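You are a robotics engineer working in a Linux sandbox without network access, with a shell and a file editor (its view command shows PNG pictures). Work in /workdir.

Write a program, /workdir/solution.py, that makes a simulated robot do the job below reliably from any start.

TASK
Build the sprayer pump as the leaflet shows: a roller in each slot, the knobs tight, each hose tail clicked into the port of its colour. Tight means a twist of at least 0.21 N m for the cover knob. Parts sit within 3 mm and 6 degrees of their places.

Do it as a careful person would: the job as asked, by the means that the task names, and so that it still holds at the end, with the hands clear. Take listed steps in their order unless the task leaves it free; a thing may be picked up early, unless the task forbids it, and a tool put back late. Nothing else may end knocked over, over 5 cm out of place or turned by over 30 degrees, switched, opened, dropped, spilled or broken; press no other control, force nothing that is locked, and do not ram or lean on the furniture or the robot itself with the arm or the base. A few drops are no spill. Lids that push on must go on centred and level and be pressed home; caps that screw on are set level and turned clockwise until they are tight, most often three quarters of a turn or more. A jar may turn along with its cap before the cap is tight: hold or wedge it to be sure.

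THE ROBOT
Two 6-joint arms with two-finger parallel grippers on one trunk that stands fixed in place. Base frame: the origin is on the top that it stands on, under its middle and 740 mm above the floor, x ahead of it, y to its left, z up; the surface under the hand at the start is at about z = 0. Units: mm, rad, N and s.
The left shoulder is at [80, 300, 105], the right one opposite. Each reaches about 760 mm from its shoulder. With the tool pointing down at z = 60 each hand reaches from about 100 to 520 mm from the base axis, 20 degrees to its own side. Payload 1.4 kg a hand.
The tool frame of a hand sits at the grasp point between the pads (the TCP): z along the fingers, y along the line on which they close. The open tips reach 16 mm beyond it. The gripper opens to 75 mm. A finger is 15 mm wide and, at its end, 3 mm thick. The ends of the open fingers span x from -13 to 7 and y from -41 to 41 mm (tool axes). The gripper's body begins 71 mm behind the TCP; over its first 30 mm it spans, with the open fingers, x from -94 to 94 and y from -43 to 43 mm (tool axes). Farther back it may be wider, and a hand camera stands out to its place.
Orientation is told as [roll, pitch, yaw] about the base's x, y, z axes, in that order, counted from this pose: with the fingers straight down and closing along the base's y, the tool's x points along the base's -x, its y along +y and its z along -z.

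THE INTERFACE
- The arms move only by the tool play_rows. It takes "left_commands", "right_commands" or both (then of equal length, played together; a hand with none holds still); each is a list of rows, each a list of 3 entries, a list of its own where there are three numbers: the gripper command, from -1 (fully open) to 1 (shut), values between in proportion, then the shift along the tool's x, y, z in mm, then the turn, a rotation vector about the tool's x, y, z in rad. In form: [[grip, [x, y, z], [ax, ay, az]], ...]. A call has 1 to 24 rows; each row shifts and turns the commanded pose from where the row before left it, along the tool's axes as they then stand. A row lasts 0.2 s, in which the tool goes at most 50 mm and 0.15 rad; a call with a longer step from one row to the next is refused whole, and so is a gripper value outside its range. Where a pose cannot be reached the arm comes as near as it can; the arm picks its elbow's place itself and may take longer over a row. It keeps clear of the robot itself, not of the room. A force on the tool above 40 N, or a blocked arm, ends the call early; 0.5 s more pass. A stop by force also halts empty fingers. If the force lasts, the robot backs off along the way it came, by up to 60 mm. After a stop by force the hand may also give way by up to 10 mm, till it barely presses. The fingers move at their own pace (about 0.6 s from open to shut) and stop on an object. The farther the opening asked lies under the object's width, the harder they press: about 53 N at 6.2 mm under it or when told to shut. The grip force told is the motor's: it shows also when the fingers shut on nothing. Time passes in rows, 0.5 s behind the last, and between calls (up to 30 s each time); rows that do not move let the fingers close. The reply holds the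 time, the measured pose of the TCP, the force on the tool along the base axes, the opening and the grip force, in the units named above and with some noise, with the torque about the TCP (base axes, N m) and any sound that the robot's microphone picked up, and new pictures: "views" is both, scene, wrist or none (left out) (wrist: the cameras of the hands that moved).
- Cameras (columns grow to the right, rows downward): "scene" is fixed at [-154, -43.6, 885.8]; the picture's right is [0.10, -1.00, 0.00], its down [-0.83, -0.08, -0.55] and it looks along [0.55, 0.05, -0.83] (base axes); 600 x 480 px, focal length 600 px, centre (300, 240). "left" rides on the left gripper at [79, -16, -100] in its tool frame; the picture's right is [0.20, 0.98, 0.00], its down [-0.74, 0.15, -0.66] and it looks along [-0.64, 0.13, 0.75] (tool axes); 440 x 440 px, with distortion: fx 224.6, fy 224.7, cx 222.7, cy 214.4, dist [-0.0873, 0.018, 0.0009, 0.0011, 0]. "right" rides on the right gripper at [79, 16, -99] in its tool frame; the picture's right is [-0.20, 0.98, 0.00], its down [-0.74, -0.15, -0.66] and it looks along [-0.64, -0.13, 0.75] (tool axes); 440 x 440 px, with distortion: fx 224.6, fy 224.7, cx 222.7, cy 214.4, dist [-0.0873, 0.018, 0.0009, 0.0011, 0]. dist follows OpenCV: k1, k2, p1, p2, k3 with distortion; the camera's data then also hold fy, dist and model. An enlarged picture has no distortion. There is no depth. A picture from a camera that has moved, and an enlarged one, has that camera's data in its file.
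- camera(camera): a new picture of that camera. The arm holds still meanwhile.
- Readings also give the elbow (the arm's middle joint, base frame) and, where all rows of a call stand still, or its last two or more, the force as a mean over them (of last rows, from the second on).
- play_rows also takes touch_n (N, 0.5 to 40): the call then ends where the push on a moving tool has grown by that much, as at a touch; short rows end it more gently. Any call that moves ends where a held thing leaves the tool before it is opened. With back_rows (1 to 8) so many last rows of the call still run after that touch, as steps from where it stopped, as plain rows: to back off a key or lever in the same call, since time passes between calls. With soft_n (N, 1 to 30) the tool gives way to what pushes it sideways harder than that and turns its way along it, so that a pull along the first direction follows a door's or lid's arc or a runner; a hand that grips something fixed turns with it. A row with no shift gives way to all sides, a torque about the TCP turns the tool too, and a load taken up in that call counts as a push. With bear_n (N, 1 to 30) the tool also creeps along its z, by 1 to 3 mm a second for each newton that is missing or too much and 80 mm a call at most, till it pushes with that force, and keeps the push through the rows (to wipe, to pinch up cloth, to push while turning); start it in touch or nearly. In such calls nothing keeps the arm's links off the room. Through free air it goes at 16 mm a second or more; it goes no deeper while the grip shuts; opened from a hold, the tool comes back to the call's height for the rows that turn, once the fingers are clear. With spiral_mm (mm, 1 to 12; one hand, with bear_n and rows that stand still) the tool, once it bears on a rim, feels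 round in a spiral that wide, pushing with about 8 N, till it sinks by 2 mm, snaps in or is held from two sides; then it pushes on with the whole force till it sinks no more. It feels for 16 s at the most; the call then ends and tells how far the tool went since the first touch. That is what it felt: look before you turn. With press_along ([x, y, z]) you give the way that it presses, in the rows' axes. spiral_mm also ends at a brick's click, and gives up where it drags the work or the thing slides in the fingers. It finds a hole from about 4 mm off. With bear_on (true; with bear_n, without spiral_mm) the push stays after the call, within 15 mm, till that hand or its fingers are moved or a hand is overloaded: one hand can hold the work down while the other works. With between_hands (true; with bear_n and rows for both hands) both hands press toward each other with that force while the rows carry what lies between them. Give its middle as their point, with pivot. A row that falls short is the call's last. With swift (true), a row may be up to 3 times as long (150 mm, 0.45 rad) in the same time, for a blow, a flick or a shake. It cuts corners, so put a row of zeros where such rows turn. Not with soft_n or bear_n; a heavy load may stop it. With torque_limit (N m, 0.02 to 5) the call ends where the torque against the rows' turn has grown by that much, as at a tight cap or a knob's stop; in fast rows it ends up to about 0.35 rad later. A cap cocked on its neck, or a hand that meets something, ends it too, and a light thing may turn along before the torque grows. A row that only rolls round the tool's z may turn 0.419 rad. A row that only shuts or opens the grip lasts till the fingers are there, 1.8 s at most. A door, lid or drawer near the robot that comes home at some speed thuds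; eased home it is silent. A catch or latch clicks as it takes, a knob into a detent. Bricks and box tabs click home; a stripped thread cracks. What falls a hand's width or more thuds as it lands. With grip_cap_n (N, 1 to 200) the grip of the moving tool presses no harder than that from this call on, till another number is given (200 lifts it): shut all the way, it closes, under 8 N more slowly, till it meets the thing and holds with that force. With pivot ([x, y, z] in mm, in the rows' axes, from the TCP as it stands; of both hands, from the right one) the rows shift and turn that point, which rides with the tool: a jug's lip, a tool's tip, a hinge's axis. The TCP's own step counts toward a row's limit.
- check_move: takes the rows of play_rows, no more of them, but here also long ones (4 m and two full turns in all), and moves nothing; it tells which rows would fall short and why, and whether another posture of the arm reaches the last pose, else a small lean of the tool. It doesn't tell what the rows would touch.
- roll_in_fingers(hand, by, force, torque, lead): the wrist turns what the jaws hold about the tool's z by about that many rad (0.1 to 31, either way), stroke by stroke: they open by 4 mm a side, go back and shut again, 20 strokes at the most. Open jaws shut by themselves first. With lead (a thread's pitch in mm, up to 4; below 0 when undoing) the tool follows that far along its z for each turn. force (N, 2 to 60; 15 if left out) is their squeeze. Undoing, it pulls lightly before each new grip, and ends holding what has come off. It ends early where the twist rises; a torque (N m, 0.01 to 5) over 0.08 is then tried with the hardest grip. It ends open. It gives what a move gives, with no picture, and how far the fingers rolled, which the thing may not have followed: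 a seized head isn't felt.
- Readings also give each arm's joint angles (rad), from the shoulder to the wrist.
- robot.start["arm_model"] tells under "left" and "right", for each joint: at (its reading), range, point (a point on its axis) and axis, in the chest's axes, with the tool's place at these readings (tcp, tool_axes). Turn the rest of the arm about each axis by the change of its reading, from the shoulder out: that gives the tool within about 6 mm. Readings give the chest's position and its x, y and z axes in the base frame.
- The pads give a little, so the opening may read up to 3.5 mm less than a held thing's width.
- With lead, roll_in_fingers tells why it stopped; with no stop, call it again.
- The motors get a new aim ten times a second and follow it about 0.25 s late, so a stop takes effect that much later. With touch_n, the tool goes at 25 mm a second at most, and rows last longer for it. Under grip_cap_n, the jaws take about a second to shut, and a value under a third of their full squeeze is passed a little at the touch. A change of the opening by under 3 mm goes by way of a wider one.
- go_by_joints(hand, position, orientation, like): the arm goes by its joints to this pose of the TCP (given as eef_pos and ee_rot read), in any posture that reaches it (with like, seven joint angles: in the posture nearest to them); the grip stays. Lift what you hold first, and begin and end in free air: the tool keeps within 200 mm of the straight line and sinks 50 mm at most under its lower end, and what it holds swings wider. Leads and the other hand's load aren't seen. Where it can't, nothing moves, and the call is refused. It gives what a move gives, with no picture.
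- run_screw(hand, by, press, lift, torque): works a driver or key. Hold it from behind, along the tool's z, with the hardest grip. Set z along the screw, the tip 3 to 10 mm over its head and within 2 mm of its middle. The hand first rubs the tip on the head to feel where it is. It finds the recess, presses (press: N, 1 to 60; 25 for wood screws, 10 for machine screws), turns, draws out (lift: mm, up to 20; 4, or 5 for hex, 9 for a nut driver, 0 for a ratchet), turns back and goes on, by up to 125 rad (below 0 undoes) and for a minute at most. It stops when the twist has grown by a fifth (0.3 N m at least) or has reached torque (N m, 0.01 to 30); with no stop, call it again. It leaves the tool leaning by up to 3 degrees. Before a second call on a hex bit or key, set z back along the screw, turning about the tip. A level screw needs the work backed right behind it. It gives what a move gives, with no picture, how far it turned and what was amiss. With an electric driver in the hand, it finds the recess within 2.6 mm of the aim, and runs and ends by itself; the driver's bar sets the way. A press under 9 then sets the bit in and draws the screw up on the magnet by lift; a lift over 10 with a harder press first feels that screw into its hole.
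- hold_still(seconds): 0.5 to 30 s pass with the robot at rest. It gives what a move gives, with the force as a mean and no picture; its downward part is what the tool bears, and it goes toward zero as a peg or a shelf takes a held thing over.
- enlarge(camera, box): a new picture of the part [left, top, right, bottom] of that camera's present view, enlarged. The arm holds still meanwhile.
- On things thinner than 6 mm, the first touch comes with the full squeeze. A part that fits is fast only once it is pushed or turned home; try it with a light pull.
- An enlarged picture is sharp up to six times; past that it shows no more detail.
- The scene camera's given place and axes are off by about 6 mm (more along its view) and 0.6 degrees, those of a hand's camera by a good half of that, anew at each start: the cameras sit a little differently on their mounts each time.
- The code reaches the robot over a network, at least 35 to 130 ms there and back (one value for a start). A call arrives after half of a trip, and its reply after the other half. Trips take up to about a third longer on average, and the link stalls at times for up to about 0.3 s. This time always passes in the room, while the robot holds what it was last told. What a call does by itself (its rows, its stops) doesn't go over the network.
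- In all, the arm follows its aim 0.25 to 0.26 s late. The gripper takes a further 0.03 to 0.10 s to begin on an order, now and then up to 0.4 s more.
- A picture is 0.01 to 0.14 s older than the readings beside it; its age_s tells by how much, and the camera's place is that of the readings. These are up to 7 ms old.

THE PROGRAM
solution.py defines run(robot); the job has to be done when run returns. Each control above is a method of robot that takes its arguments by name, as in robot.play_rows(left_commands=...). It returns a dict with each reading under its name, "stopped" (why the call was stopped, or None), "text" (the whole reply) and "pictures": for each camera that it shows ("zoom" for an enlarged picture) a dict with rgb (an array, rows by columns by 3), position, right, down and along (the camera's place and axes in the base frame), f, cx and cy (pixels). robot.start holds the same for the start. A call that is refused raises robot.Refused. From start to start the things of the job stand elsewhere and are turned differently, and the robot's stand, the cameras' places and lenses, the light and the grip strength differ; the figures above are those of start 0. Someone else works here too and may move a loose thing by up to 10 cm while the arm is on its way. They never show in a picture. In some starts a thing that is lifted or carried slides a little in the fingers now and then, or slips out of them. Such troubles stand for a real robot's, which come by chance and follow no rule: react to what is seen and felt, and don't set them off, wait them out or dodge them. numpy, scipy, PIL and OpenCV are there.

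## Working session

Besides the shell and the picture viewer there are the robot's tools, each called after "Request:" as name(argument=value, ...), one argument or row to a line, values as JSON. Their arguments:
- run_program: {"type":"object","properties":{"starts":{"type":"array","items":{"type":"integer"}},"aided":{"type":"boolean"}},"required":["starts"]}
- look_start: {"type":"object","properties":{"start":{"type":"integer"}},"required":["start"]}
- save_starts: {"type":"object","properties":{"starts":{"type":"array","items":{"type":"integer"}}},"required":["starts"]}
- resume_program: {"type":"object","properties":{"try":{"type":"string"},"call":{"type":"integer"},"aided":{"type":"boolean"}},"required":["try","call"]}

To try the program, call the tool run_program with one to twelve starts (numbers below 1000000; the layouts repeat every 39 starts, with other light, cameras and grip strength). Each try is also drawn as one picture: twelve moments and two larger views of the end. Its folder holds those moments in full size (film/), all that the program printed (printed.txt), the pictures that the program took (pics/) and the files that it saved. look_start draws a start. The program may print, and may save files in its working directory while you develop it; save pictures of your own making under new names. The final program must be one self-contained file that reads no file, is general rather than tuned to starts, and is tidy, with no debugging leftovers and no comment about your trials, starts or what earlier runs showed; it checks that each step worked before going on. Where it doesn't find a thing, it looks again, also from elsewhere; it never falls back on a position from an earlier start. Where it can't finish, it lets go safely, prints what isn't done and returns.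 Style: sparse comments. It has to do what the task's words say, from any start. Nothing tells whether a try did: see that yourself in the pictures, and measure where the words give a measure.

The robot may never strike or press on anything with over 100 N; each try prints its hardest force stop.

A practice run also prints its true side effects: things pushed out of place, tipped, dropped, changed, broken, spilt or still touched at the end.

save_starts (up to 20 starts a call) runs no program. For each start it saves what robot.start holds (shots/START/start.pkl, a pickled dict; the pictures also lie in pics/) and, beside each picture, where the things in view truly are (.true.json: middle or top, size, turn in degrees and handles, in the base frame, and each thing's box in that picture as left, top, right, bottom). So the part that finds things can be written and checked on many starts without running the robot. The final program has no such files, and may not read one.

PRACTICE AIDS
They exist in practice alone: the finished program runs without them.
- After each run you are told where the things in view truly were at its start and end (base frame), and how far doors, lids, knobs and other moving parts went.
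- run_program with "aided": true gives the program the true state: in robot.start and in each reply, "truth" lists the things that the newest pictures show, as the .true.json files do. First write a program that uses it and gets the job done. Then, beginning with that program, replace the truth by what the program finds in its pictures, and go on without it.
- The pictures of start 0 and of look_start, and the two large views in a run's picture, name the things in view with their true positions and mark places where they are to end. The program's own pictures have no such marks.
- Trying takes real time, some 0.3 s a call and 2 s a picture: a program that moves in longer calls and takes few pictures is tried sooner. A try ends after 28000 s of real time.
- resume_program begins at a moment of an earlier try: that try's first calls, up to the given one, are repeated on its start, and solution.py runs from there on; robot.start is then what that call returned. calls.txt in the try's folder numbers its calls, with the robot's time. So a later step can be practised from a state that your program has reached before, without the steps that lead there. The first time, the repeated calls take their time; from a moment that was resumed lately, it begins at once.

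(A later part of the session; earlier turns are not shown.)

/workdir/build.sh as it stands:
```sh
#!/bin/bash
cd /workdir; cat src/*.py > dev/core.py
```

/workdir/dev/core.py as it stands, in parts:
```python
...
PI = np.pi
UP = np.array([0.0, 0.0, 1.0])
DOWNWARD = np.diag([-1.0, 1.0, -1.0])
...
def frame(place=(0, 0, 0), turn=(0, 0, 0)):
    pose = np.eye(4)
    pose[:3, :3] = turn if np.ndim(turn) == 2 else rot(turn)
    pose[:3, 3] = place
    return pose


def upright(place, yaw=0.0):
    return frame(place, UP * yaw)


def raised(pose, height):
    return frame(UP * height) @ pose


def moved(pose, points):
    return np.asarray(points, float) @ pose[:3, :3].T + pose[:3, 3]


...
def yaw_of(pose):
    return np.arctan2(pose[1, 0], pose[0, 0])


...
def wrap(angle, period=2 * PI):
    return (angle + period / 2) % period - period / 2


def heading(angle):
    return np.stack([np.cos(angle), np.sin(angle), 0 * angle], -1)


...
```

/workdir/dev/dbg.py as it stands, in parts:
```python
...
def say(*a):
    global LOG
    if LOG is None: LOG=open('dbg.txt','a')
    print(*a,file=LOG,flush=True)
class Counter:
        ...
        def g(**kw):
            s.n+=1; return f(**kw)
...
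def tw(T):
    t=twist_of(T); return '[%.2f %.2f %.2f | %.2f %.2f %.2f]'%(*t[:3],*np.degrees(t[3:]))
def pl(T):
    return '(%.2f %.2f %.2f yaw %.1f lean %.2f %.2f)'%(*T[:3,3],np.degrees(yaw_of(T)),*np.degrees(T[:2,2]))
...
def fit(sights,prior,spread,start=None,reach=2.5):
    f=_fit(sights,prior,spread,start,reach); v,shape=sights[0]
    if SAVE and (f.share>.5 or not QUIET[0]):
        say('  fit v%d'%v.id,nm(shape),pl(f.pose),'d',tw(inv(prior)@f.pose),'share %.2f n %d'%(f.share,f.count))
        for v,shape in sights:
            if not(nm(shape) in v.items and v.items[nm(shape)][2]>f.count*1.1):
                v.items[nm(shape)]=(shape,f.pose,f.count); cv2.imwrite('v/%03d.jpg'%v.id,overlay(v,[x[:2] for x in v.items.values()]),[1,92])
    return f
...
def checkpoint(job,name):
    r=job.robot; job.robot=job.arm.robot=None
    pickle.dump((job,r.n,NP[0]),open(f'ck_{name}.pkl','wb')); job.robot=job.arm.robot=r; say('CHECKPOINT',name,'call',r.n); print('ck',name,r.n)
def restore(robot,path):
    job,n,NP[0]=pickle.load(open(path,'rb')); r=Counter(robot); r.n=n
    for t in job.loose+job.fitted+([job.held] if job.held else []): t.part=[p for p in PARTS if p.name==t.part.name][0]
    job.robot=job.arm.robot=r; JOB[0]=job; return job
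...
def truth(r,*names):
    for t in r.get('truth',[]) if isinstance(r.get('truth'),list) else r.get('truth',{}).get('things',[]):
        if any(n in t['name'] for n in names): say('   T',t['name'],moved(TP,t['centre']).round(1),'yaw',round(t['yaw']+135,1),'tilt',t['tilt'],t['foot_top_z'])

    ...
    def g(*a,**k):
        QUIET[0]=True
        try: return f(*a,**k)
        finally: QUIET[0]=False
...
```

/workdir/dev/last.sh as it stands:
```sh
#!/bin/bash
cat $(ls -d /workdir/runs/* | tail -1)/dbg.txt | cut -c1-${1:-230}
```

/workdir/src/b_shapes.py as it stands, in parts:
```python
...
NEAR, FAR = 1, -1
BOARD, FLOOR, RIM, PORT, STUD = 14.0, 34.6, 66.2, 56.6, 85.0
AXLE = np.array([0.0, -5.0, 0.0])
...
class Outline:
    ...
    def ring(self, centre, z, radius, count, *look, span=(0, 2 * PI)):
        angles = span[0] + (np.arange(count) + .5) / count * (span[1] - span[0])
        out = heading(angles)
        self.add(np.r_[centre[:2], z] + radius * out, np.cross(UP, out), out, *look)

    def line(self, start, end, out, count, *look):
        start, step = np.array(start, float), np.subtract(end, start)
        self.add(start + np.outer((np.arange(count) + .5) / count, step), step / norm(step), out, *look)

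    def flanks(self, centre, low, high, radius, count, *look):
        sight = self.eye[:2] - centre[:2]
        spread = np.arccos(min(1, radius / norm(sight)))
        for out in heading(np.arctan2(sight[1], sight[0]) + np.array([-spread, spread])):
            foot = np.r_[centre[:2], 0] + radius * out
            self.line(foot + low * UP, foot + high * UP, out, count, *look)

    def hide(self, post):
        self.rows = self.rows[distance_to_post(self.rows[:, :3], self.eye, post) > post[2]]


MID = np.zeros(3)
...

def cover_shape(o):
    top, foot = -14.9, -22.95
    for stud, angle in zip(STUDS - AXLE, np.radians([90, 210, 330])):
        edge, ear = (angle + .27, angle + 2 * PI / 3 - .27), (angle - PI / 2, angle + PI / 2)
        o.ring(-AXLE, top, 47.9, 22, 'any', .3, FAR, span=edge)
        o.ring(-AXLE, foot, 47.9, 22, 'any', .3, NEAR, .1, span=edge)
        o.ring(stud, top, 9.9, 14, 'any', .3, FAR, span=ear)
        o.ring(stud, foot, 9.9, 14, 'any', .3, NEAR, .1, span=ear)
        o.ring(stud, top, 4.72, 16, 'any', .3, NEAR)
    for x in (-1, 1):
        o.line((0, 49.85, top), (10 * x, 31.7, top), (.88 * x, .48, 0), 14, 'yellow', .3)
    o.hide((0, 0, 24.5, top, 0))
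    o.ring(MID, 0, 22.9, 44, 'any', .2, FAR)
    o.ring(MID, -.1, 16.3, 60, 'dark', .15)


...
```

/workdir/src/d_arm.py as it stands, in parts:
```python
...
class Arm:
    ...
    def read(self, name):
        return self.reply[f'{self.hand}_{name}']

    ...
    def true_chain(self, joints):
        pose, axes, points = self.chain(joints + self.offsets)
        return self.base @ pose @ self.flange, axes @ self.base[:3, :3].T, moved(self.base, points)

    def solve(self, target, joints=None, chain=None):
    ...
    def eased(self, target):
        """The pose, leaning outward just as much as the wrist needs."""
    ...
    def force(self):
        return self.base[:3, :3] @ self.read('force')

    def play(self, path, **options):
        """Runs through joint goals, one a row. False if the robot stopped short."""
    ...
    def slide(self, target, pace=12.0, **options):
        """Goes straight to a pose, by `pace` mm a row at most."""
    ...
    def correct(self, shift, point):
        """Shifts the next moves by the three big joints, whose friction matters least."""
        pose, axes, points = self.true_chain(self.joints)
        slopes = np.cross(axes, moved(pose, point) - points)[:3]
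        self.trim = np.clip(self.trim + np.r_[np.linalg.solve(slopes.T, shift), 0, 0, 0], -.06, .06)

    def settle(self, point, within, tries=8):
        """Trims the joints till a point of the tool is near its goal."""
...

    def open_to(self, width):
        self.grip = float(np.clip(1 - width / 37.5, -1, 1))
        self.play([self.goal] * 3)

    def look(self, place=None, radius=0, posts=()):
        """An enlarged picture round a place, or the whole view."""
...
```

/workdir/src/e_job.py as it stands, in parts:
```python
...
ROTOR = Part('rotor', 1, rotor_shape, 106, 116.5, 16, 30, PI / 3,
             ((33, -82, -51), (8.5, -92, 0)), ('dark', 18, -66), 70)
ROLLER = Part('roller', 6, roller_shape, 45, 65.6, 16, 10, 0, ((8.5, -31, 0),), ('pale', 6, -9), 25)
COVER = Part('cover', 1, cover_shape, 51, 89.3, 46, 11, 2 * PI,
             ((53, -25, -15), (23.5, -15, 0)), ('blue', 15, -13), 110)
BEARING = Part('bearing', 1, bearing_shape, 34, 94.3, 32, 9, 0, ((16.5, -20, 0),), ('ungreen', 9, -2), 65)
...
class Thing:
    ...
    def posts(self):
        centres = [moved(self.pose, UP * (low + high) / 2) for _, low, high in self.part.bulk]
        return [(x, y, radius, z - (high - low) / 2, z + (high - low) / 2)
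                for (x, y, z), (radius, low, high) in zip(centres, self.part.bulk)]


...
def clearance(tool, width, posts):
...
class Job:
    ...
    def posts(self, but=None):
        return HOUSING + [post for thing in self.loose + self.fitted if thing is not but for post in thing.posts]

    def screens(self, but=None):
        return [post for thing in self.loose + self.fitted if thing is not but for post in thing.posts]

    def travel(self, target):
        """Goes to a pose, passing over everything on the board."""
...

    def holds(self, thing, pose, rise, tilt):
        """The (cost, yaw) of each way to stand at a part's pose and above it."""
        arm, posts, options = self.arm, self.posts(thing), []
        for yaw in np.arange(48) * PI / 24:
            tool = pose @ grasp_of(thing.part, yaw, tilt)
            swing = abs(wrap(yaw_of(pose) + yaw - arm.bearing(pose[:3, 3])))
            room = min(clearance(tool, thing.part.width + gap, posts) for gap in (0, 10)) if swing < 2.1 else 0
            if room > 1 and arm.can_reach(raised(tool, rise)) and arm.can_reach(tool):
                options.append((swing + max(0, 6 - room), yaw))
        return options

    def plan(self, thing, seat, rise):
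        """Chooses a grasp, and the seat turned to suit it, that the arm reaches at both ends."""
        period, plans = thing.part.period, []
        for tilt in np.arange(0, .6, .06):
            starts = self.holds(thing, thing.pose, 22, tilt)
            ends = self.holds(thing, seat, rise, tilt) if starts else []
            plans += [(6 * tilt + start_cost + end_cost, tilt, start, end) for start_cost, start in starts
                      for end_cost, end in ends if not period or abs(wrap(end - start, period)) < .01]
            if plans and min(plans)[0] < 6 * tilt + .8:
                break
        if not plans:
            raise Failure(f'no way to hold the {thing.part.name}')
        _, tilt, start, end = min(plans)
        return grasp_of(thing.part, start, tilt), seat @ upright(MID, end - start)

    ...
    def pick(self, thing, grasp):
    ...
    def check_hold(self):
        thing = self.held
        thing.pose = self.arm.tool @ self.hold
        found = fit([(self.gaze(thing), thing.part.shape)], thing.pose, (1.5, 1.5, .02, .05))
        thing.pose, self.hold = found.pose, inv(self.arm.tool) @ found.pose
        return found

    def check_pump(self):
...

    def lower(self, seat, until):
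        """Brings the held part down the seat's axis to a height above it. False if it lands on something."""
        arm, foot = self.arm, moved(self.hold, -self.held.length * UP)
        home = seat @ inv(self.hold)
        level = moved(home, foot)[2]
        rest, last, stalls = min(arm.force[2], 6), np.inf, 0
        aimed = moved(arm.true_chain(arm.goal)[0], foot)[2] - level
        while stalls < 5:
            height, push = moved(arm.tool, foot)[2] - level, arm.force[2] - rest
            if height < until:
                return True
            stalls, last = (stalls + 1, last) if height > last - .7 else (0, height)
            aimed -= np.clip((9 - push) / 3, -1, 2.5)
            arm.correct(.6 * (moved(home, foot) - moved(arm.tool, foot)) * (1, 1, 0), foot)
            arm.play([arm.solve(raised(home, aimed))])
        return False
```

View /workdir/tmp/a.png

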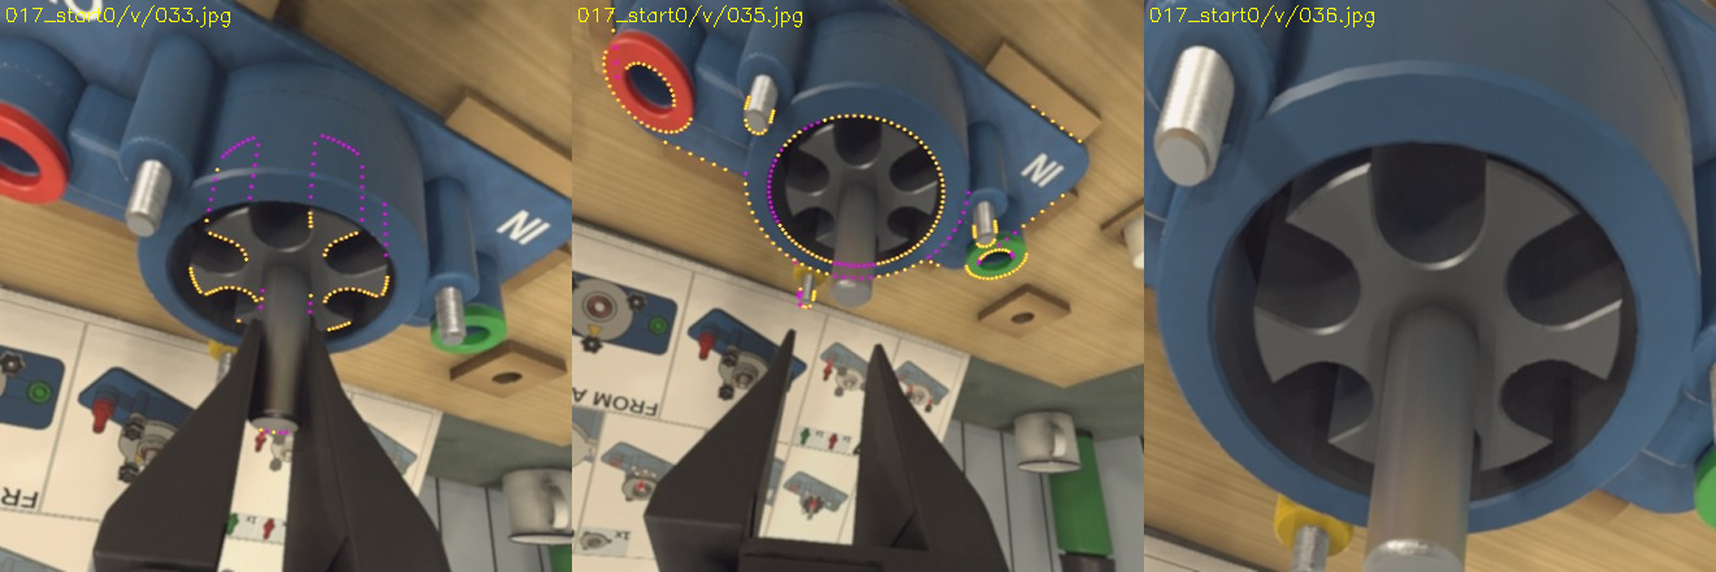

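```bash
cd /workdir; python3 - <<'E'
s=open('src/b_shapes.py').read()
s=s.replace('''def cover_shape(o):''','''def seated_rotor_shape(o):
    top, radius, slot = -51.6, 32.5, 8.5
    reach, gap = np.sqrt(radius ** 2 - slot ** 2), np.arcsin(slot / radius) + .04
    for angle in np.arange(6) * PI / 3:
        out, across = heading(angle), heading(angle + PI / 2)
        o.ring(MID, top, radius, 8, 'light', .1, FAR, span=(angle + gap, angle + PI / 3 - gap))
        o.ring(24 * out, top, slot, 12, 'dark', .1, NEAR, span=(angle + PI / 2, angle + 1.5 * PI))
        for side in (-across, across):
            start = 24 * out + slot * side + top * UP
            o.line(start, start + (reach - 25) * out, -side, 6, 'light', .1, FAR, -.3)
    o.hide((0, 0, 9.5, top, 2))
    o.flanks(MID, -46, -3, 8, 10, 'any', .3)


def cover_shape(o):''')
open('src/b_shapes.py','w').write(s)

s=open('src/d_arm.py').read()
s=s.replace('''    def open_to(self, width):''','''    def relax(self):
        """Aims at where the tool is, so that it pushes on nothing."""
        self.goal, self.trim = self.joints, self.motors - self.joints
        self.play([self.goal])

    def open_to(self, width):''')
open('src/d_arm.py','w').write(s)

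s=open('src/e_job.py').read()
s=s.replace("45, 65.6, 16, 10, 0","45, 65.6, 16, 9, 0")
s=s.replace("def holds(self, thing, pose, rise, tilt):","def holds(self, thing, pose, rise, tilt, gap):")
s=s.replace("thing.part.width + gap, posts) for gap in (0, 10))","thing.part.width + more, posts) for more in (0, gap))")
s=s.replace("thing.pose, 22, tilt)","thing.pose, 22, tilt, 22)").replace("self.holds(thing, seat, rise, tilt)","self.holds(thing, seat, rise, tilt, 8)")
a=s.index('    def lower(')
s=s[:a]+'''    def check_rotor(self):
        rotor = self.fitted[0]
        view = self.arm.look(moved(self.pump, AXLE + RIM * UP), 48, self.screens(rotor) + (self.held.posts if self.held else []))
        found = fit([(view, seated_rotor_shape)], self.pump @ rotor.pose, (.7, .4, .003, .06), reach=3)
        if found.share > .5 and found.count > 30:
            rotor.pose = upright(rotor.place, yaw_of(inv(self.pump) @ found.pose))
        return found

    def bring(self, thing, seat, low, high):
        """Picks a part up and holds it `high` over its seat, which comes back turned to suit the grasp."""
        arm = self.arm
        grasp, end = self.plan(thing, raised(seat, low), high - low)
        self.pick(thing, grasp)
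        seat = raised(end, -low)
        self.travel(arm.eased(raised(self.pump @ seat, high + 10) @ inv(self.hold)))
        arm.settle(self.foot, 2.5)
        arm.slide(raised(self.pump @ seat, high) @ inv(self.hold), pace=5)
        self.check_hold()
        self.check_pump()
        return seat

    @property
    def foot(self):
        return moved(self.hold, -self.held.length * UP)

    def lower(self, seat, until, force=9):
        """Brings the held part down the seat's axis till it is `until` above it, or lands. Gives its height."""
        arm, foot = self.arm, self.foot
        home = self.pump @ seat @ inv(self.hold)
        end = moved(home, foot)
        aimed = moved(arm.true_chain(arm.goal)[0], foot)[2] - end[2]
        rest, last, stalls = min(arm.force[2], 6), np.inf, 0
        while True:
            off, push = moved(arm.tool, foot) - end, arm.force[2] - rest
            stalls, last = (stalls + 1, last) if off[2] > last - .7 else (0, off[2])
            if off[2] < until or stalls > (2 if off[2] < 1.5 else 5) + 3 * (push < force / 2):
                return off[2]
            aimed -= min(np.clip((force - push) / 4, -1, 2.5), off[2] - until + 1)
            arm.correct(-.6 * off * (1, 1, 0), foot)
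            arm.play([arm.solve(raised(home, aimed))])

    def release(self, seat):
        arm, thing = self.arm, self.held
        arm.relax()
        arm.open_to(thing.part.width + 8)
        self.held, thing.pose = None, seat
        self.fitted.append(thing)
        arm.slide(arm.eased(raised(arm.tool, thing.part.depth + 10)), pace=6)

    def nearest(self, part):
        shoulder = moved(self.arm.base, self.arm.points[0])
        return min((thing for thing in self.loose if thing.part is part), key=lambda thing: norm(thing.place - shoulder))

    def fit_rotor(self):
        seat = self.bring(self.nearest(ROTOR), upright(AXLE + ROTOR.seated * UP), 0, 44)
        self.lower(frame(-.4 * AXLE) @ seat, 22)
        self.check_pump()
        self.lower(seat, -2)
        self.release(seat)

    def slot(self, index):
        return upright(moved(self.fitted[0].pose, 24.2 * heading(index * PI / 3)) * (1, 1, 0) + ROLLER.seated * UP)

    def fit_roller(self, index):
        seat = self.bring(self.nearest(ROLLER), self.slot(index), 11.5, 38)
        self.check_rotor()
        seat[:3, 3] = self.slot(index)[:3, 3]
        self.lower(seat, 12.5)
        self.release(seat)

    def fit_cover(self):
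        seat = self.bring(self.nearest(COVER), upright(AXLE + COVER.seated * UP), 0, 58)
        self.lower(seat, 28)
        self.check_hold()
        self.check_pump()
        self.lower(seat, -2)
        self.release(seat)

    def fit_bearing(self):
        seat = self.bring(self.nearest(BEARING), upright(AXLE + BEARING.seated * UP), 5.5, 50)
        self.lower(seat, 24)
        self.check_hold()
        self.check_pump()
        self.lower(seat, 6)
        self.release(seat)


'''
open('src/e_job.py','w').write(s)
s=open('dev/dbg.py').read()
s+='''
_plan=core.Job.plan
def plan(s,thing,seat,rise):
    t=time.process_time(); g,e=_plan(s,thing,seat,rise); T=e@g; b=s.arm.bearing
    say('PLAN',thing.part.name,pl(thing.pose),'->',pl(e),'tilt %.2f'%np.arccos(-g[2,2]),'swing %.2f %.2f'%tuple(wrap(yaw_of(P@g@frame(MID,DOWNWARD))-b(P[:3,3])) for P in(thing.pose,e)),'room %.1f'%clearance(T,thing.part.width+8,s.posts(thing)),'cpu %.1f'%(time.process_time()-t)); s.grasp=g
    return g,e
core.Job.plan=plan
_ch=core.Job.check_hold
def ch(s):
    f=_ch(s); say('  hold (tool frame) top',s.hold[:3,3],'foot',s.foot,'vs plan',tw(s.grasp@s.hold)); return f
core.Job.check_hold=ch
def tr(job,*names): truth(job.robot.camera(camera='left'),*names)
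'''
open('dev/dbg.py','w').write(s)
E
./build.sh
cat > solution.py <<'E'
import sys; sys.path.insert(0,'/workdir/dev')
from dbg import *
def run(robot):
    job=restore(robot,'/workdir/runs/017_start0/ck_survey.pkl'); arm=job.arm
    job.fit_rotor(); tr(job,'rotor'); checkpoint(job,'rotor')
    for i in (4,5,3,0,2,1):
        job.fit_roller(i); arm.look(50*UP,55); checkpoint(job,'roller%d'%i)
    tr(job,'rotor','roller')
E
```

```text
(no output)
```

Request:
resume_program(
  try="017_start0",
  call=49,
  aided=true,
)

```text
start 0: the program ran to its end; ended at 385 s after 291 calls; force stops 0; side effects: none; picture: runs/018_start0/film.png
truly, at the start (base frame, mm): rotor middle [537.0, 134.0, 60.0], turned -135.0 degrees; roller middle [527.0, 258.0, 30.0], turned -135.0 degrees; roller middle [491.0, 223.0, 30.0], turned -135.0 degrees; roller middle [456.0, 187.0, 30.0], turned -135.0 degrees; roller middle [490.0, 295.0, 30.0], turned -135.0 degrees; roller middle [455.0, 260.0, 30.0], turned -135.0 degrees; roller middle [419.0, 224.0, 30.0], turned -135.0 degrees; pump cover middle [261.0, -140.0, 39.0], turned -135.0 degrees; bearing middle [329.0, 166.0, 24.0], turned -135.0 degrees; cover knob middle [202.0, -4.0, 26.0], turned -135.0 degrees; cover knob middle [158.0, -47.0, 26.0], turned -135.0 degrees; cover knob middle [114.0, -91.0, 26.0], turned -135.0 degrees; green hose tail middle [279.0, 117.0, 43.0], turned -135.0 degrees; red hose tail middle [237.0, 74.0, 43.0], turned -135.0 degrees; lid middle [315.0, -428.0, 173.0], turned -135.0 degrees; spray can middle [315.0, -428.0, 89.0], turned -135.0 degrees
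truly, at the end (base frame, mm): rotor middle [361.0, 50.0, 70.0], turned -135.0 degrees; roller middle [367.0, 25.0, 50.0], turned 156.0 degrees; roller middle [393.0, 47.0, 73.0], turned -154.0 degrees; roller middle [378.0, 67.0, 50.0], turned -98.0 degrees; roller middle [343.0, 32.0, 50.0], turned 123.0 degrees; roller middle [337.0, 57.0, 50.0], turned 85.0 degrees; roller middle [354.0, 73.0, 50.0], turned -60.0 degrees; pump cover middle [261.0, -140.0, 39.0], turned -135.0 degrees; bearing middle [329.0, 166.0, 24.0], turned -135.0 degrees; cover knob middle [202.0, -4.0, 26.0], turned -135.0 degrees; cover knob middle [158.0, -47.0, 26.0], turned -135.0 degrees; cover knob middle [114.0, -91.0, 26.0], turned -135.0 degrees; green hose tail middle [279.0, 117.0, 43.0], turned -135.0 degrees; red hose tail middle [237.0, 74.0, 43.0], turned -135.0 degrees; pump body middle [370.0, 40.0, 49.0], turned -135.0 degrees; sprayer pump board middle [357.0, 53.0, 15.0], turned -135.0 degrees
ck rotor 101
ck roller4 137
ck roller5 176
ck roller3 223
ck roller0 262
ck roller2 306
ck roller1 339
```

```bash
cd /workdir; dev/last.sh 190 | grep -A110 "CHECKPOINT rotor"
```

```text
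CHECKPOINT rotor call 101
PLAN roller (-166.25 -85.62 45.00 yaw -0.0 lean 0.00 0.00) -> (-12.10 -25.96 77.10 yaw 75.0 lean 0.00 0.00) tilt 0.00 swing -0.05 1.71 room 2.9 cpu 2.3
 102  139.7 n14 tip  -165.3 -86.7  86.1 lag   1.1  -1.1   1.1 |  -0.2   0.3   0.4 F   4.2  -5.1  -1.2 Tz 0.08 s0 -1.0 w 38.3 0.0  
  fit v32 roller (-165.12 -86.45 47.10 yaw -0.0 lean -0.15 0.04) d [1.14 0.04 2.10 | -0.04 -0.15 -0.00] share 0.97 n 37
 104  141.0 n3  tip  -163.6 -89.9  55.8 lag   1.5  -3.2   0.7 |  -0.9  -0.1   0.5 F  -1.8   3.2   2.5 Tz 0.10 s0 -1.0 w 38.3 0.0  
 105  141.9 n1  tip  -165.3 -86.5  55.1 lag  -0.1  -0.0   0.0 |  -0.0   0.2   0.1 F  -1.2   2.3   1.5 Tz 0.02 s0 -0.2 w 38.3 0.2  
  fit v33 roller (-165.53 -86.43 47.29 yaw -0.0 lean -0.10 0.02) d [0.26 0.03 0.19 | -0.02 -0.10 0.00] share 0.97 n 37
 107  143.0 n2  tip  -165.0 -86.9  41.0 lag   0.6  -0.5   2.7 |   0.0   0.2   0.1 F  -0.5   0.1   2.1 Tz 0.05 s0 0.6 w 38.3 0.0  
 108  143.8 n1  tip  -166.1 -86.2  37.9 lag  -0.4   0.1  -0.4 |   0.3   0.4   0.1 F   0.5  -1.2   2.2 Tz 0.01 s0 0.6 w 38.3 0.1  
  fit v34 roller (-165.60 -86.82 46.68 yaw 0.0 lean -0.21 0.09) d [-0.41 0.61 -0.61 | -0.09 -0.21 0.02] share 1.00 n 38
 110  145.2 n3  tip  -167.2 -83.9  36.2 lag  -1.6   2.4  -2.1 |   0.4   0.4   0.1 F   4.1  -6.9   0.6 Tz 0.01 s0 0.6 w 14.6 52.9  
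 111  146.4 n3  foot -170.2 -79.1  32.9 lag  -3.1   5.2  -3.4 |   0.7   0.3  -0.2 F   3.4  -5.1  -2.6 Tz 0.05 s0 -1.0 w 14.6 53.1  
  fit v35 roller (-169.77 -80.71 63.50 yaw -0.2 lean 0.49 -0.36) d [0.26 -1.27 -0.37 | -0.33 0.16 -0.00] share 0.71 n 12
  hold (tool frame) top [1.52 0.47 7.18] foot [ 1.89  0.47 38.18] vs plan [0.35 -1.55 -0.18 | -0.59 -0.33 -0.11]
 114  153.4 n29 foot -12.2 -27.9  84.1 lag   0.4  -2.5   1.1 |   0.1  -0.4  -0.5 F   0.0  -2.0   1.8 Tz -0.06 s0 1.0 w 14.6 52.6  
 115  154.2 n1  foot -12.6 -26.9  82.5 lag  -0.0  -1.4  -0.5 |  -0.0  -0.4  -0.4 F   0.3  -5.2  -0.6 Tz -0.08 s0 1.0 w 14.6 52.9  
 116  155.1 n2  foot -12.6 -26.4  72.9 lag   0.1  -0.9  -0.1 |  -0.1  -0.4  -0.4 F  -0.3  -0.1   0.9 Tz -0.07 s0 1.0 w 14.6 53.5  
  fit v36 roller (-12.29 -26.37 103.35 yaw 74.5 lean -0.42 -0.07) d [0.23 -0.43 -0.55 | -0.02 0.01 -0.00] share 0.56 n 9
  hold (tool frame) top [2.22 0.25 7.54] foot [ 2.62  0.3  38.54] vs plan [0.89 -2.05 -0.54 | -0.69 -0.30 -0.11]
  fit v37 pump (-0.79 -0.32 -0.03 yaw -0.1 lean 0.05 0.05) d [0.01 -0.94 -0.55 | -0.27 0.03 -0.05] share 0.73 n 164
  fit v38 seated_rotor (-0.87 -5.46 116.64 yaw 0.2 lean 0.14 -0.04) d [-0.17 -0.25 0.17 | 0.09 0.09 0.30] share 0.60 n 64
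 120  156.2 n1  foot -11.9 -25.8  69.0 lag   0.5   0.6  -1.4 |  -0.1  -0.6  -0.4 F   2.0  -7.4  -2.9 Tz -0.07 s0 0.2 w 14.6 53.3  
 121  156.9 n1  foot -12.5 -26.4  67.2 lag  -0.1   0.0  -0.7 |  -0.2  -0.6  -0.4 F  -0.8   1.8   1.8 Tz -0.05 s0 -0.2 w 14.6 53.3  
 122  157.7 n1  foot -12.6 -26.4  65.6 lag  -0.3   0.0  -0.4 |  -0.2  -0.6  -0.4 F  -0.5   1.0   2.3 Tz -0.02 s0 -0.2 w 14.6 53.5  
 123  158.4 n1  foot -12.4 -26.3  63.6 lag   0.0   0.2  -0.4 |  -0.2  -0.6  -0.3 F  -0.4   1.3   3.2 Tz -0.05 s0 -0.2 w 14.6 52.9  
 124  159.2 n1  foot -12.4 -26.5  61.2 lag  -0.0  -0.0  -1.1 |  -0.2  -0.5  -0.2 F  -0.1   2.5   1.6 Tz -0.06 s0 0.2 w 14.6 52.7  
 125  159.9 n1  foot -12.5 -26.5  59.4 lag  -0.1  -0.0  -0.8 |  -0.2  -0.5  -0.3 F  -0.1   2.5   2.4 Tz -0.02 s0 -1.0 w 14.6 52.8  
 126  160.7 n1  foot -12.9 -26.3  58.0 lag  -0.5   0.1  -0.4 |  -0.1  -0.5  -0.3 F   1.5  -0.1   2.9 Tz -0.01 s0 -1.0 w 14.6 52.7  
 127  161.4 n1  foot -13.1 -26.5  56.5 lag  -0.7  -0.0  -0.1 |  -0.2  -0.5  -0.2 F   0.1   0.1   2.0 Tz -0.05 s0 -0.2 w 14.6 52.9  
 128  162.2 n1  foot -12.8 -26.4  55.4 lag  -0.3   0.0   0.8 |  -0.1  -0.5  -0.3 F   0.7   0.3   2.6 Tz -0.03 s0 -1.0 w 14.6 53.1  
 129  162.9 n1  foot -12.9 -26.5  52.7 lag  -0.5  -0.1  -0.1 |  -0.1  -0.5  -0.2 F  -0.3   0.5   2.1 Tz -0.03 s0 -0.2 w 14.6 52.8  
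 130  163.7 n1  foot -12.9 -26.4  51.6 lag  -0.4  -0.0   0.7 |  -0.1  -0.5  -0.3 F  -0.0  -0.2   2.3 Tz -0.08 s0 -0.2 w 14.6 53.1  
 131  164.4 n1  foot -13.3 -26.1  49.9 lag  -0.8   0.3   0.9 |  -0.1  -0.5  -0.2 F   0.2  -1.0   1.6 Tz -0.04 s0 -0.2 w 14.6 53.1  
 132  165.2 n1  foot -13.5 -25.6  48.3 lag  -1.0   0.8   1.4 |  -0.1  -0.5  -0.2 F   0.7  -0.6   3.0 Tz -0.03 s0 -0.2 w 14.6 52.9  
 133  165.9 n1  foot -13.0 -26.2  45.3 lag  -0.6   0.2   0.1 |  -0.2  -0.5  -0.2 F  -1.0   0.2   2.2 Tz -0.03 s0 -0.2 w 14.6 52.8  
 134  166.7 n1  foot -12.6 -26.5  43.1 lag   0.4  -0.3  -2.2 |  -0.0  -0.0  -0.0 F  -1.1   5.0   3.3 Tz 0.00 s0 -1.0 w 14.6 53.2  
 135  168.9 n3  foot -12.9 -26.4  43.1 lag   0.1  -0.2  -2.2 |  -0.0   0.0   0.1 F   0.2   1.1   0.0 Tz 0.00 s0 -0.2 w 24.6 0.0  
 136  170.0 n3  tip  -15.8 -25.1  80.4 lag  -0.3   1.5  -4.2 |   0.2   0.0  -0.1 F  -0.4   2.0  -2.1 Tz 0.04 s0 -1.0 w 24.6 0.1  
CHECKPOINT roller4 call 137
PLAN roller (-216.53 -85.54 45.00 yaw 0.0 lean 0.00 0.00) -> (12.21 -25.89 77.10 yaw -142.5 lean 0.00 0.00) tilt 0.00 swing -0.02 -1.89 room 2.9 cpu 3.9
 139  180.2 n25 tip  -217.6 -82.9  84.5 lag  -0.6   2.1  -0.5 |   0.3   0.4   0.5 F   3.1  -2.0  -0.1 Tz 0.05 s0 -1.0 w 38.4 0.0  
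  fit v40 roller (-214.38 -86.28 47.59 yaw -0.0 lean -0.24 -0.03) d [1.27 0.14 2.59 | 0.03 -0.24 -0.00] share 1.00 n 38
 141  181.4 n3  tip  -212.0 -89.7  55.5 lag   2.3  -3.3  -0.1 |  -0.4  -0.3   0.4 F  -2.4   2.7   1.8 Tz 0.05 s0 0.2 w 38.4 0.0  
 142  182.3 n1  tip  -216.1 -84.6  55.4 lag  -1.6   1.6  -0.2 |   0.3   0.4   0.5 F   6.7  -8.0  -2.9 Tz 0.02 s0 1.0 w 38.4 0.0  
 143  183.0 n1  tip  -215.5 -84.6  54.8 lag  -1.0   1.6  -0.8 |   0.2   0.4   0.4 F  -3.1   3.4   1.3 Tz 0.03 s0 0.2 w 38.4 0.0  
 144  183.8 n1  tip  -214.2 -86.9  53.6 lag   0.2  -0.6  -2.0 |  -0.1  -0.0   0.5 F  -6.9   8.8   2.1 Tz 0.03 s0 1.0 w 38.4 0.1  
 145  184.5 n1  tip  -214.1 -86.7  54.0 lag   0.3  -0.4  -1.6 |  -0.1   0.0   0.5 F  -0.3  -0.3  -4.3 Tz 0.04 s0 1.0 w 38.4 0.0  
  fit v41 roller (-214.12 -86.69 47.96 yaw -0.0 lean -0.21 0.09) d [0.27 -0.08 0.38 | -0.09 -0.21 0.00] share 0.95 n 36
 147  185.5 n2  tip  -212.4 -89.2  40.0 lag   1.7  -2.4   1.0 |  -0.5  -0.3   0.4 F  -4.9   6.2   1.9 Tz 0.05 s0 1.0 w 38.4 0.1  
 148  186.3 n1  tip  -215.5 -85.9  40.7 lag  -1.3   0.8   1.7 |   0.1   0.2   0.5 F   5.9  -7.8  -0.7 Tz 0.05 s0 1.0 w 38.4 0.1  
 149  187.0 n1  tip  -214.2 -86.4  38.7 lag  -0.1   0.4  -0.3 |  -0.1   0.1   0.3 F  -4.0   5.3   1.9 Tz 0.06 s0 0.2 w 38.4 0.1  
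  fit v42 roller (-213.83 -86.53 46.96 yaw -0.1 lean -0.22 0.08) d [-0.72 0.84 -1.00 | -0.08 -0.22 -0.05] share 1.00 n 38
 151  188.5 n3  tip  -214.2 -86.4  38.4 lag  -0.1   0.3  -0.6 |  -0.1   0.1   0.4 F  -6.6   7.9   4.7 Tz 0.05 s0 1.0 w 14.7 53.2  
 152  189.6 n3  foot -216.1 -83.1  36.9 lag  -1.6   2.6  -1.3 |   0.6   0.5   0.1 F   4.1  -5.9  -2.8 Tz -0.01 s0 1.0 w 14.7 53.4  
  fit v43 roller (-215.67 -84.20 67.81 yaw -0.0 lean 0.62 -0.38) d [0.20 -0.77 -0.12 | -0.27 0.13 0.00] share 0.93 n 13
  hold (tool frame) top [-0.15 -0.04  7.31] foot [-0.19  0.03 38.31] vs plan [-0.06 0.14 -0.31 | -0.03 0.14 -0.36]
 155  200.0 n45 foot   8.1 -29.4  81.4 lag  -3.1  -3.2  -1.2 |  -0.0   0.3   0.9 F   0.3  -3.5  -0.0 Tz 0.05 s0 1.0 w 14.7 53.1  
 156  200.7 n1  foot  10.4 -24.9  82.2 lag  -1.0   1.1  -0.4 |   0.3   0.1   0.3 F  -0.5  -7.4  -2.5 Tz 0.12 s0 1.0 w 14.7 53.0  
 157  201.9 n3  foot  10.8 -26.8  75.1 lag  -0.5  -0.5   2.5 |  -0.2   0.1   0.2 F  -0.0   0.5   3.9 Tz 0.08 s0 1.0 w 14.7 52.9  
  fit v44 roller (11.10 -26.88 106.29 yaw -142.3 lean 0.09 0.16) d [-0.01 0.28 0.17 | -0.00 0.09 0.00] share 0.92 n 12
  hold (tool frame) top [ 0.   -0.03  7.1 ] foot [-0.02  0.04 38.1 ] vs plan [0.02 0.02 -0.10 | -0.04 0.14 -0.31]
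  fit v45 pump (-0.54 -1.02 -0.10 yaw 0.1 lean 0.17 0.06) d [0.25 -0.70 -0.07 | -0.01 0.13 0.17] share 0.68 n 128
  fit v46 seated_rotor (-0.50 -5.90 116.31 yaw 0.7 lean 0.08 0.24) d [-0.31 -0.01 -0.09 | -0.18 -0.10 0.29] share 0.62 n 60
 161  202.9 n1  foot  12.8 -27.4  71.9 lag   0.9  -0.4   1.4 |  -0.3  -0.0  -0.3 F  -0.2   1.9   3.0 Tz -0.01 s0 1.0 w 14.7 52.3  
 162  203.6 n1  foot  12.2 -27.7  68.8 lag   0.3  -0.7   0.8 |  -0.3  -0.0  -0.2 F  -0.2   1.2   3.1 Tz 0.03 s0 1.0 w 14.7 52.9  
 163  204.3 n1  foot  12.3 -26.6  66.6 lag   0.4   0.3   1.0 |  -0.1   0.0  -0.2 F  -0.3   0.3   2.1 Tz 0.08 s0 1.0 w 14.7 53.0  
 164  205.1 n1  foot  12.5 -27.6  62.9 lag   0.6  -0.6  -0.2 |  -0.2   0.1  -0.3 F  -0.3   3.2   2.1 Tz 0.04 s0 0.2 w 14.7 53.1  
 165  205.8 n1  foot  12.0 -27.1  61.8 lag   0.1  -0.2   1.2 |  -0.2   0.1  -0.3 F   0.7   0.1   1.9 Tz 0.04 s0 0.2 w 14.7 53.0  
 166  206.6 n1  foot  12.0 -27.1  59.7 lag   0.1  -0.1   1.6 |  -0.2   0.1  -0.2 F   1.6  -1.2   2.0 Tz 0.05 s0 -0.2 w 14.7 52.7  
 167  207.3 n1  foot  12.5 -27.1  57.3 lag   0.6  -0.1   1.7 |  -0.3   0.1  -0.3 F  -0.1  -1.9   1.8 Tz 0.04 s0 0.2 w 14.7 53.1  
 168  208.1 n1  foot  12.1 -27.2  55.8 lag   0.1  -0.2   2.7 |  -0.4  -0.0  -0.2 F   0.5   0.0   2.5 Tz 0.01 s0 0.2 w 14.7 53.5  
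 169  208.8 n1  foot  12.1 -27.2  52.5 lag   0.1  -0.1   1.9 |  -0.4  -0.0  -0.2 F  -0.3  -1.4   2.3 Tz 0.05 s0 0.2 w 14.7 52.6  
 170  209.6 n1  foot  11.9 -27.4  49.3 lag  -0.0  -0.3   1.2 |  -0.4  -0.0  -0.2 F   0.5   0.5   2.2 Tz 0.04 s0 -0.2 w 14.7 52.7  
 171  210.3 n1  foot  12.1 -27.2  48.0 lag   0.2  -0.1   2.4 |  -0.4  -0.0  -0.2 F  -0.0  -0.8   2.8 Tz 0.06 s0 0.2 w 14.7 53.5  
 172  211.1 n1  foot  12.0 -26.9  45.8 lag   0.1   0.3   2.2 |  -0.5   0.0  -0.2 F   0.7  -0.9   2.2 Tz 0.07 s0 -0.2 w 14.7 53.1  
 173  211.8 n1  foot  11.6 -27.7  43.2 lag  -0.3  -0.8  -2.6 |   0.0   0.1  -0.0 F   1.1   7.5   2.5 Tz 0.04 s0 -0.2 w 14.7 53.6  
 174  214.0 n3  foot  11.6 -27.5  43.1 lag  -0.3  -0.7  -2.7 |   0.0   0.1  -0.0 F  -0.1   0.1   0.6 Tz -0.01 s0 -0.2 w 24.3 0.1  
 175  215.2 n3  tip   11.7 -26.4  80.9 lag   0.0   0.9  -3.3 |   0.1  -0.0  -0.0 F   0.9  -0.3  -3.6 Tz 0.01 s0 -0.2 w 24.3 0.1  
CHECKPOINT roller5 call 176
PLAN roller (-166.71 -32.36 45.00 yaw -0.3 lean 0.00 0.00) -> (-24.20 -5.25 77.10 yaw 37.5 lean 0.00 0.00) tilt 0.00 swing 0.02 1.03 room 2.9 cpu 3.8
 178  228.6 n42 tip  -166.2 -33.7  87.5 lag   1.2  -2.6   2.5 |   0.0   0.4  -0.9 F   0.7  -0.7   2.7 Tz -0.04 s0 -1.0 w 38.6 0.0  
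  fit v48 roller (-164.88 -34.60 46.76 yaw -0.3 lean -0.20 0.11) d [0.95 -0.48 1.76 | -0.11 -0.20 -0.00] share 0.97 n 37
 180  229.9 n3  tip  -165.9 -34.4  56.4 lag  -0.9   0.1   1.7 |   0.4   0.5  -0.8 F   5.8  -9.8  -2.6 Tz -0.07 s0 0.2 w 38.6 0.1  
 181  230.7 n1  tip  -165.3 -34.4  54.4 lag  -0.3   0.2  -0.3 |  -0.1   0.2  -0.4 F   5.0  -9.3  -2.7 Tz -0.10 s0 -0.2 w 38.6 0.0  
  fit v49 roller (-164.87 -34.72 47.03 yaw -0.3 lean -0.19 0.16) d [0.01 -0.13 0.27 | -0.15 -0.19 0.02] share 1.00 n 38
 183  231.7 n2  tip  -163.2 -39.0  37.2 lag   1.6  -4.0  -0.8 |  -1.2  -0.4  -0.3 F  -3.1   5.2   2.0 Tz -0.10 s0 -1.0 w 38.6 0.0  
 184  232.4 n1  tip  -164.2 -36.2  35.2 lag   0.6  -1.4  -2.9 |  -0.6  -0.1   0.1 F   0.1  -0.4  -2.0 Tz -0.09 s0 -1.0 w 38.6 0.1  
 185  233.2 n1  tip  -165.3 -33.9  36.8 lag  -0.4   0.8  -1.2 |   0.1   0.3   0.2 F  -5.0  10.7   1.9 Tz -0.09 s0 -1.0 w 38.6 0.1  
  fit v50 roller (-165.44 -34.76 47.85 yaw -0.3 lean -0.20 0.18) d [0.10 -0.37 0.81 | -0.18 -0.20 -0.00] share 1.00 n 38
 187  234.1 n1  tip  -165.4 -33.8  37.1 lag   0.1   0.9  -1.8 |   0.2   0.2   0.2 F  -2.2   1.0  -2.6 Tz -0.04 s0 -1.0 w 38.6 0.1  
 188  234.8 n1  tip  -166.5 -33.7  37.8 lag  -1.0   1.0  -1.1 |   0.4   0.3   0.3 F  -0.8   1.4  -4.2 Tz -0.04 s0 -1.0 w 38.6 0.0  
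 189  235.6 n1  tip  -166.9 -33.5  39.7 lag  -1.3   1.0   0.8 |   0.6   0.5   0.3 F  -3.2   6.9  -0.5 Tz 0.00 s0 -1.0 w 38.6 0.1  
 190  236.3 n1  tip  -165.1 -36.0  39.9 lag   0.4  -1.3   1.0 |   0.3   0.3   0.3 F  -4.6  10.5   1.0 Tz -0.08 s0 -1.0 w 38.6 0.1  
 191  237.1 n1  tip  -164.7 -36.5  39.3 lag   0.8  -1.8   0.4 |   0.2   0.2   0.3 F  -2.3   3.9  -0.6 Tz -0.05 s0 -0.6 w 38.6 0.0  
 192  237.8 n1  tip  -165.6 -35.4  40.0 lag  -0.1  -0.8   1.1 |   0.4   0.4   0.3 F   3.1  -5.6  -2.8 Tz -0.07 s0 0.2 w 38.6 0.0  
 193  239.1 n3  tip  -165.5 -33.9  41.2 lag   0.1   0.7   2.4 |   0.6   0.5   0.3 F   4.4  -8.9  -0.5 Tz -0.06 s0 -0.6 w 14.3 52.4  
 194  240.5 n4  foot -166.9 -28.5  39.4 lag  -1.1   3.8  -0.7 |   1.2   0.6   0.2 F  -0.2  -3.6  -3.5 Tz -0.07 s0 1.0 w 14.3 52.8  
  fit v51 roller (-166.13 -30.88 69.24 yaw -0.2 lean 1.12 -0.84) d [0.44 -1.67 -1.12 | -0.59 0.43 0.00] share 0.81 n 13
  hold (tool frame) top [ 0.61 -0.01  9.34] foot [ 1.    0.29 40.34] vs plan [0.31 -0.53 -2.34 | -0.91 0.12 -0.34]
 196  245.3 n20 foot -23.7  -7.0  84.5 lag   1.0  -2.1   1.9 |   0.3  -0.2  -0.5 F  -1.2  -0.1   2.0 Tz -0.07 s0 1.0 w 14.3 53.4  
 197  246.1 n1  foot -24.1  -5.7  82.1 lag   0.5  -0.5  -0.5 |  -0.1  -0.2  -0.5 F   1.9  -9.2  -4.0 Tz -0.05 s0 1.0 w 14.3 53.1  
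 198  247.2 n3  foot -24.0  -7.0  71.9 lag   0.4  -0.9  -0.7 |   0.2  -0.3  -0.4 F   1.9  -5.5  -1.5 Tz -0.04 s0 0.2 w 14.3 53.2  
  fit v52 roller (-23.89 -7.43 103.24 yaw 37.2 lean -0.11 0.32) d [-0.05 -0.36 0.31 | -0.36 0.33 0.00] share 1.00 n 14
  hold (tool frame) top [ 0.75 -0.14  9.12] foot [ 1.19  0.39 40.11] vs plan [0.49 -0.58 -2.12 | -1.20 0.43 -0.34]
  fit v53 pump (-0.89 -0.15 0.39 yaw 0.0 lean 0.12 0.08) d [-0.34 0.87 0.49 | -0.02 -0.05 -0.10] share 0.76 n 160
  fit v54 seated_rotor (-1.04 -5.16 116.92 yaw -0.2 lean 0.16 0.10) d [-0.40 -0.17 0.02 | -0.02 0.04 -0.78] share 0.78 n 63
 202  248.2 n1  foot -24.4  -5.9  70.8 lag   0.6  -0.8   0.2 |  -0.1  -0.1  -0.3 F   0.5  -1.1   1.3 Tz -0.04 s0 -0.6 w 14.3 52.6  
 203  249.0 n1  foot -24.8  -4.8  69.3 lag   0.1   0.3   0.3 |  -0.0  -0.1  -0.3 F  -0.2  -0.4   2.7 Tz -0.06 s0 0.2 w 14.3 53.2  
 204  249.8 n1  foot -25.1  -5.3  67.7 lag  -0.1  -0.2  -0.1 |  -0.1  -0.1  -0.3 F  -0.0   0.6   2.8 Tz -0.06 s0 -0.6 w 14.3 53.0  
 205  250.5 n1  foot -24.5  -5.5  65.3 lag   0.3  -0.4  -1.3 |  -0.2  -0.2  -0.3 F  -0.7   1.8   1.8 Tz -0.02 s0 -1.0 w 14.3 52.9  
 206  251.2 n1  foot -24.9  -4.8  63.7 lag  -0.0   0.4  -1.5 |  -0.3  -0.2  -0.3 F   2.6  -9.2  -2.1 Tz -0.03 s0 -0.6 w 14.3 53.0  
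```

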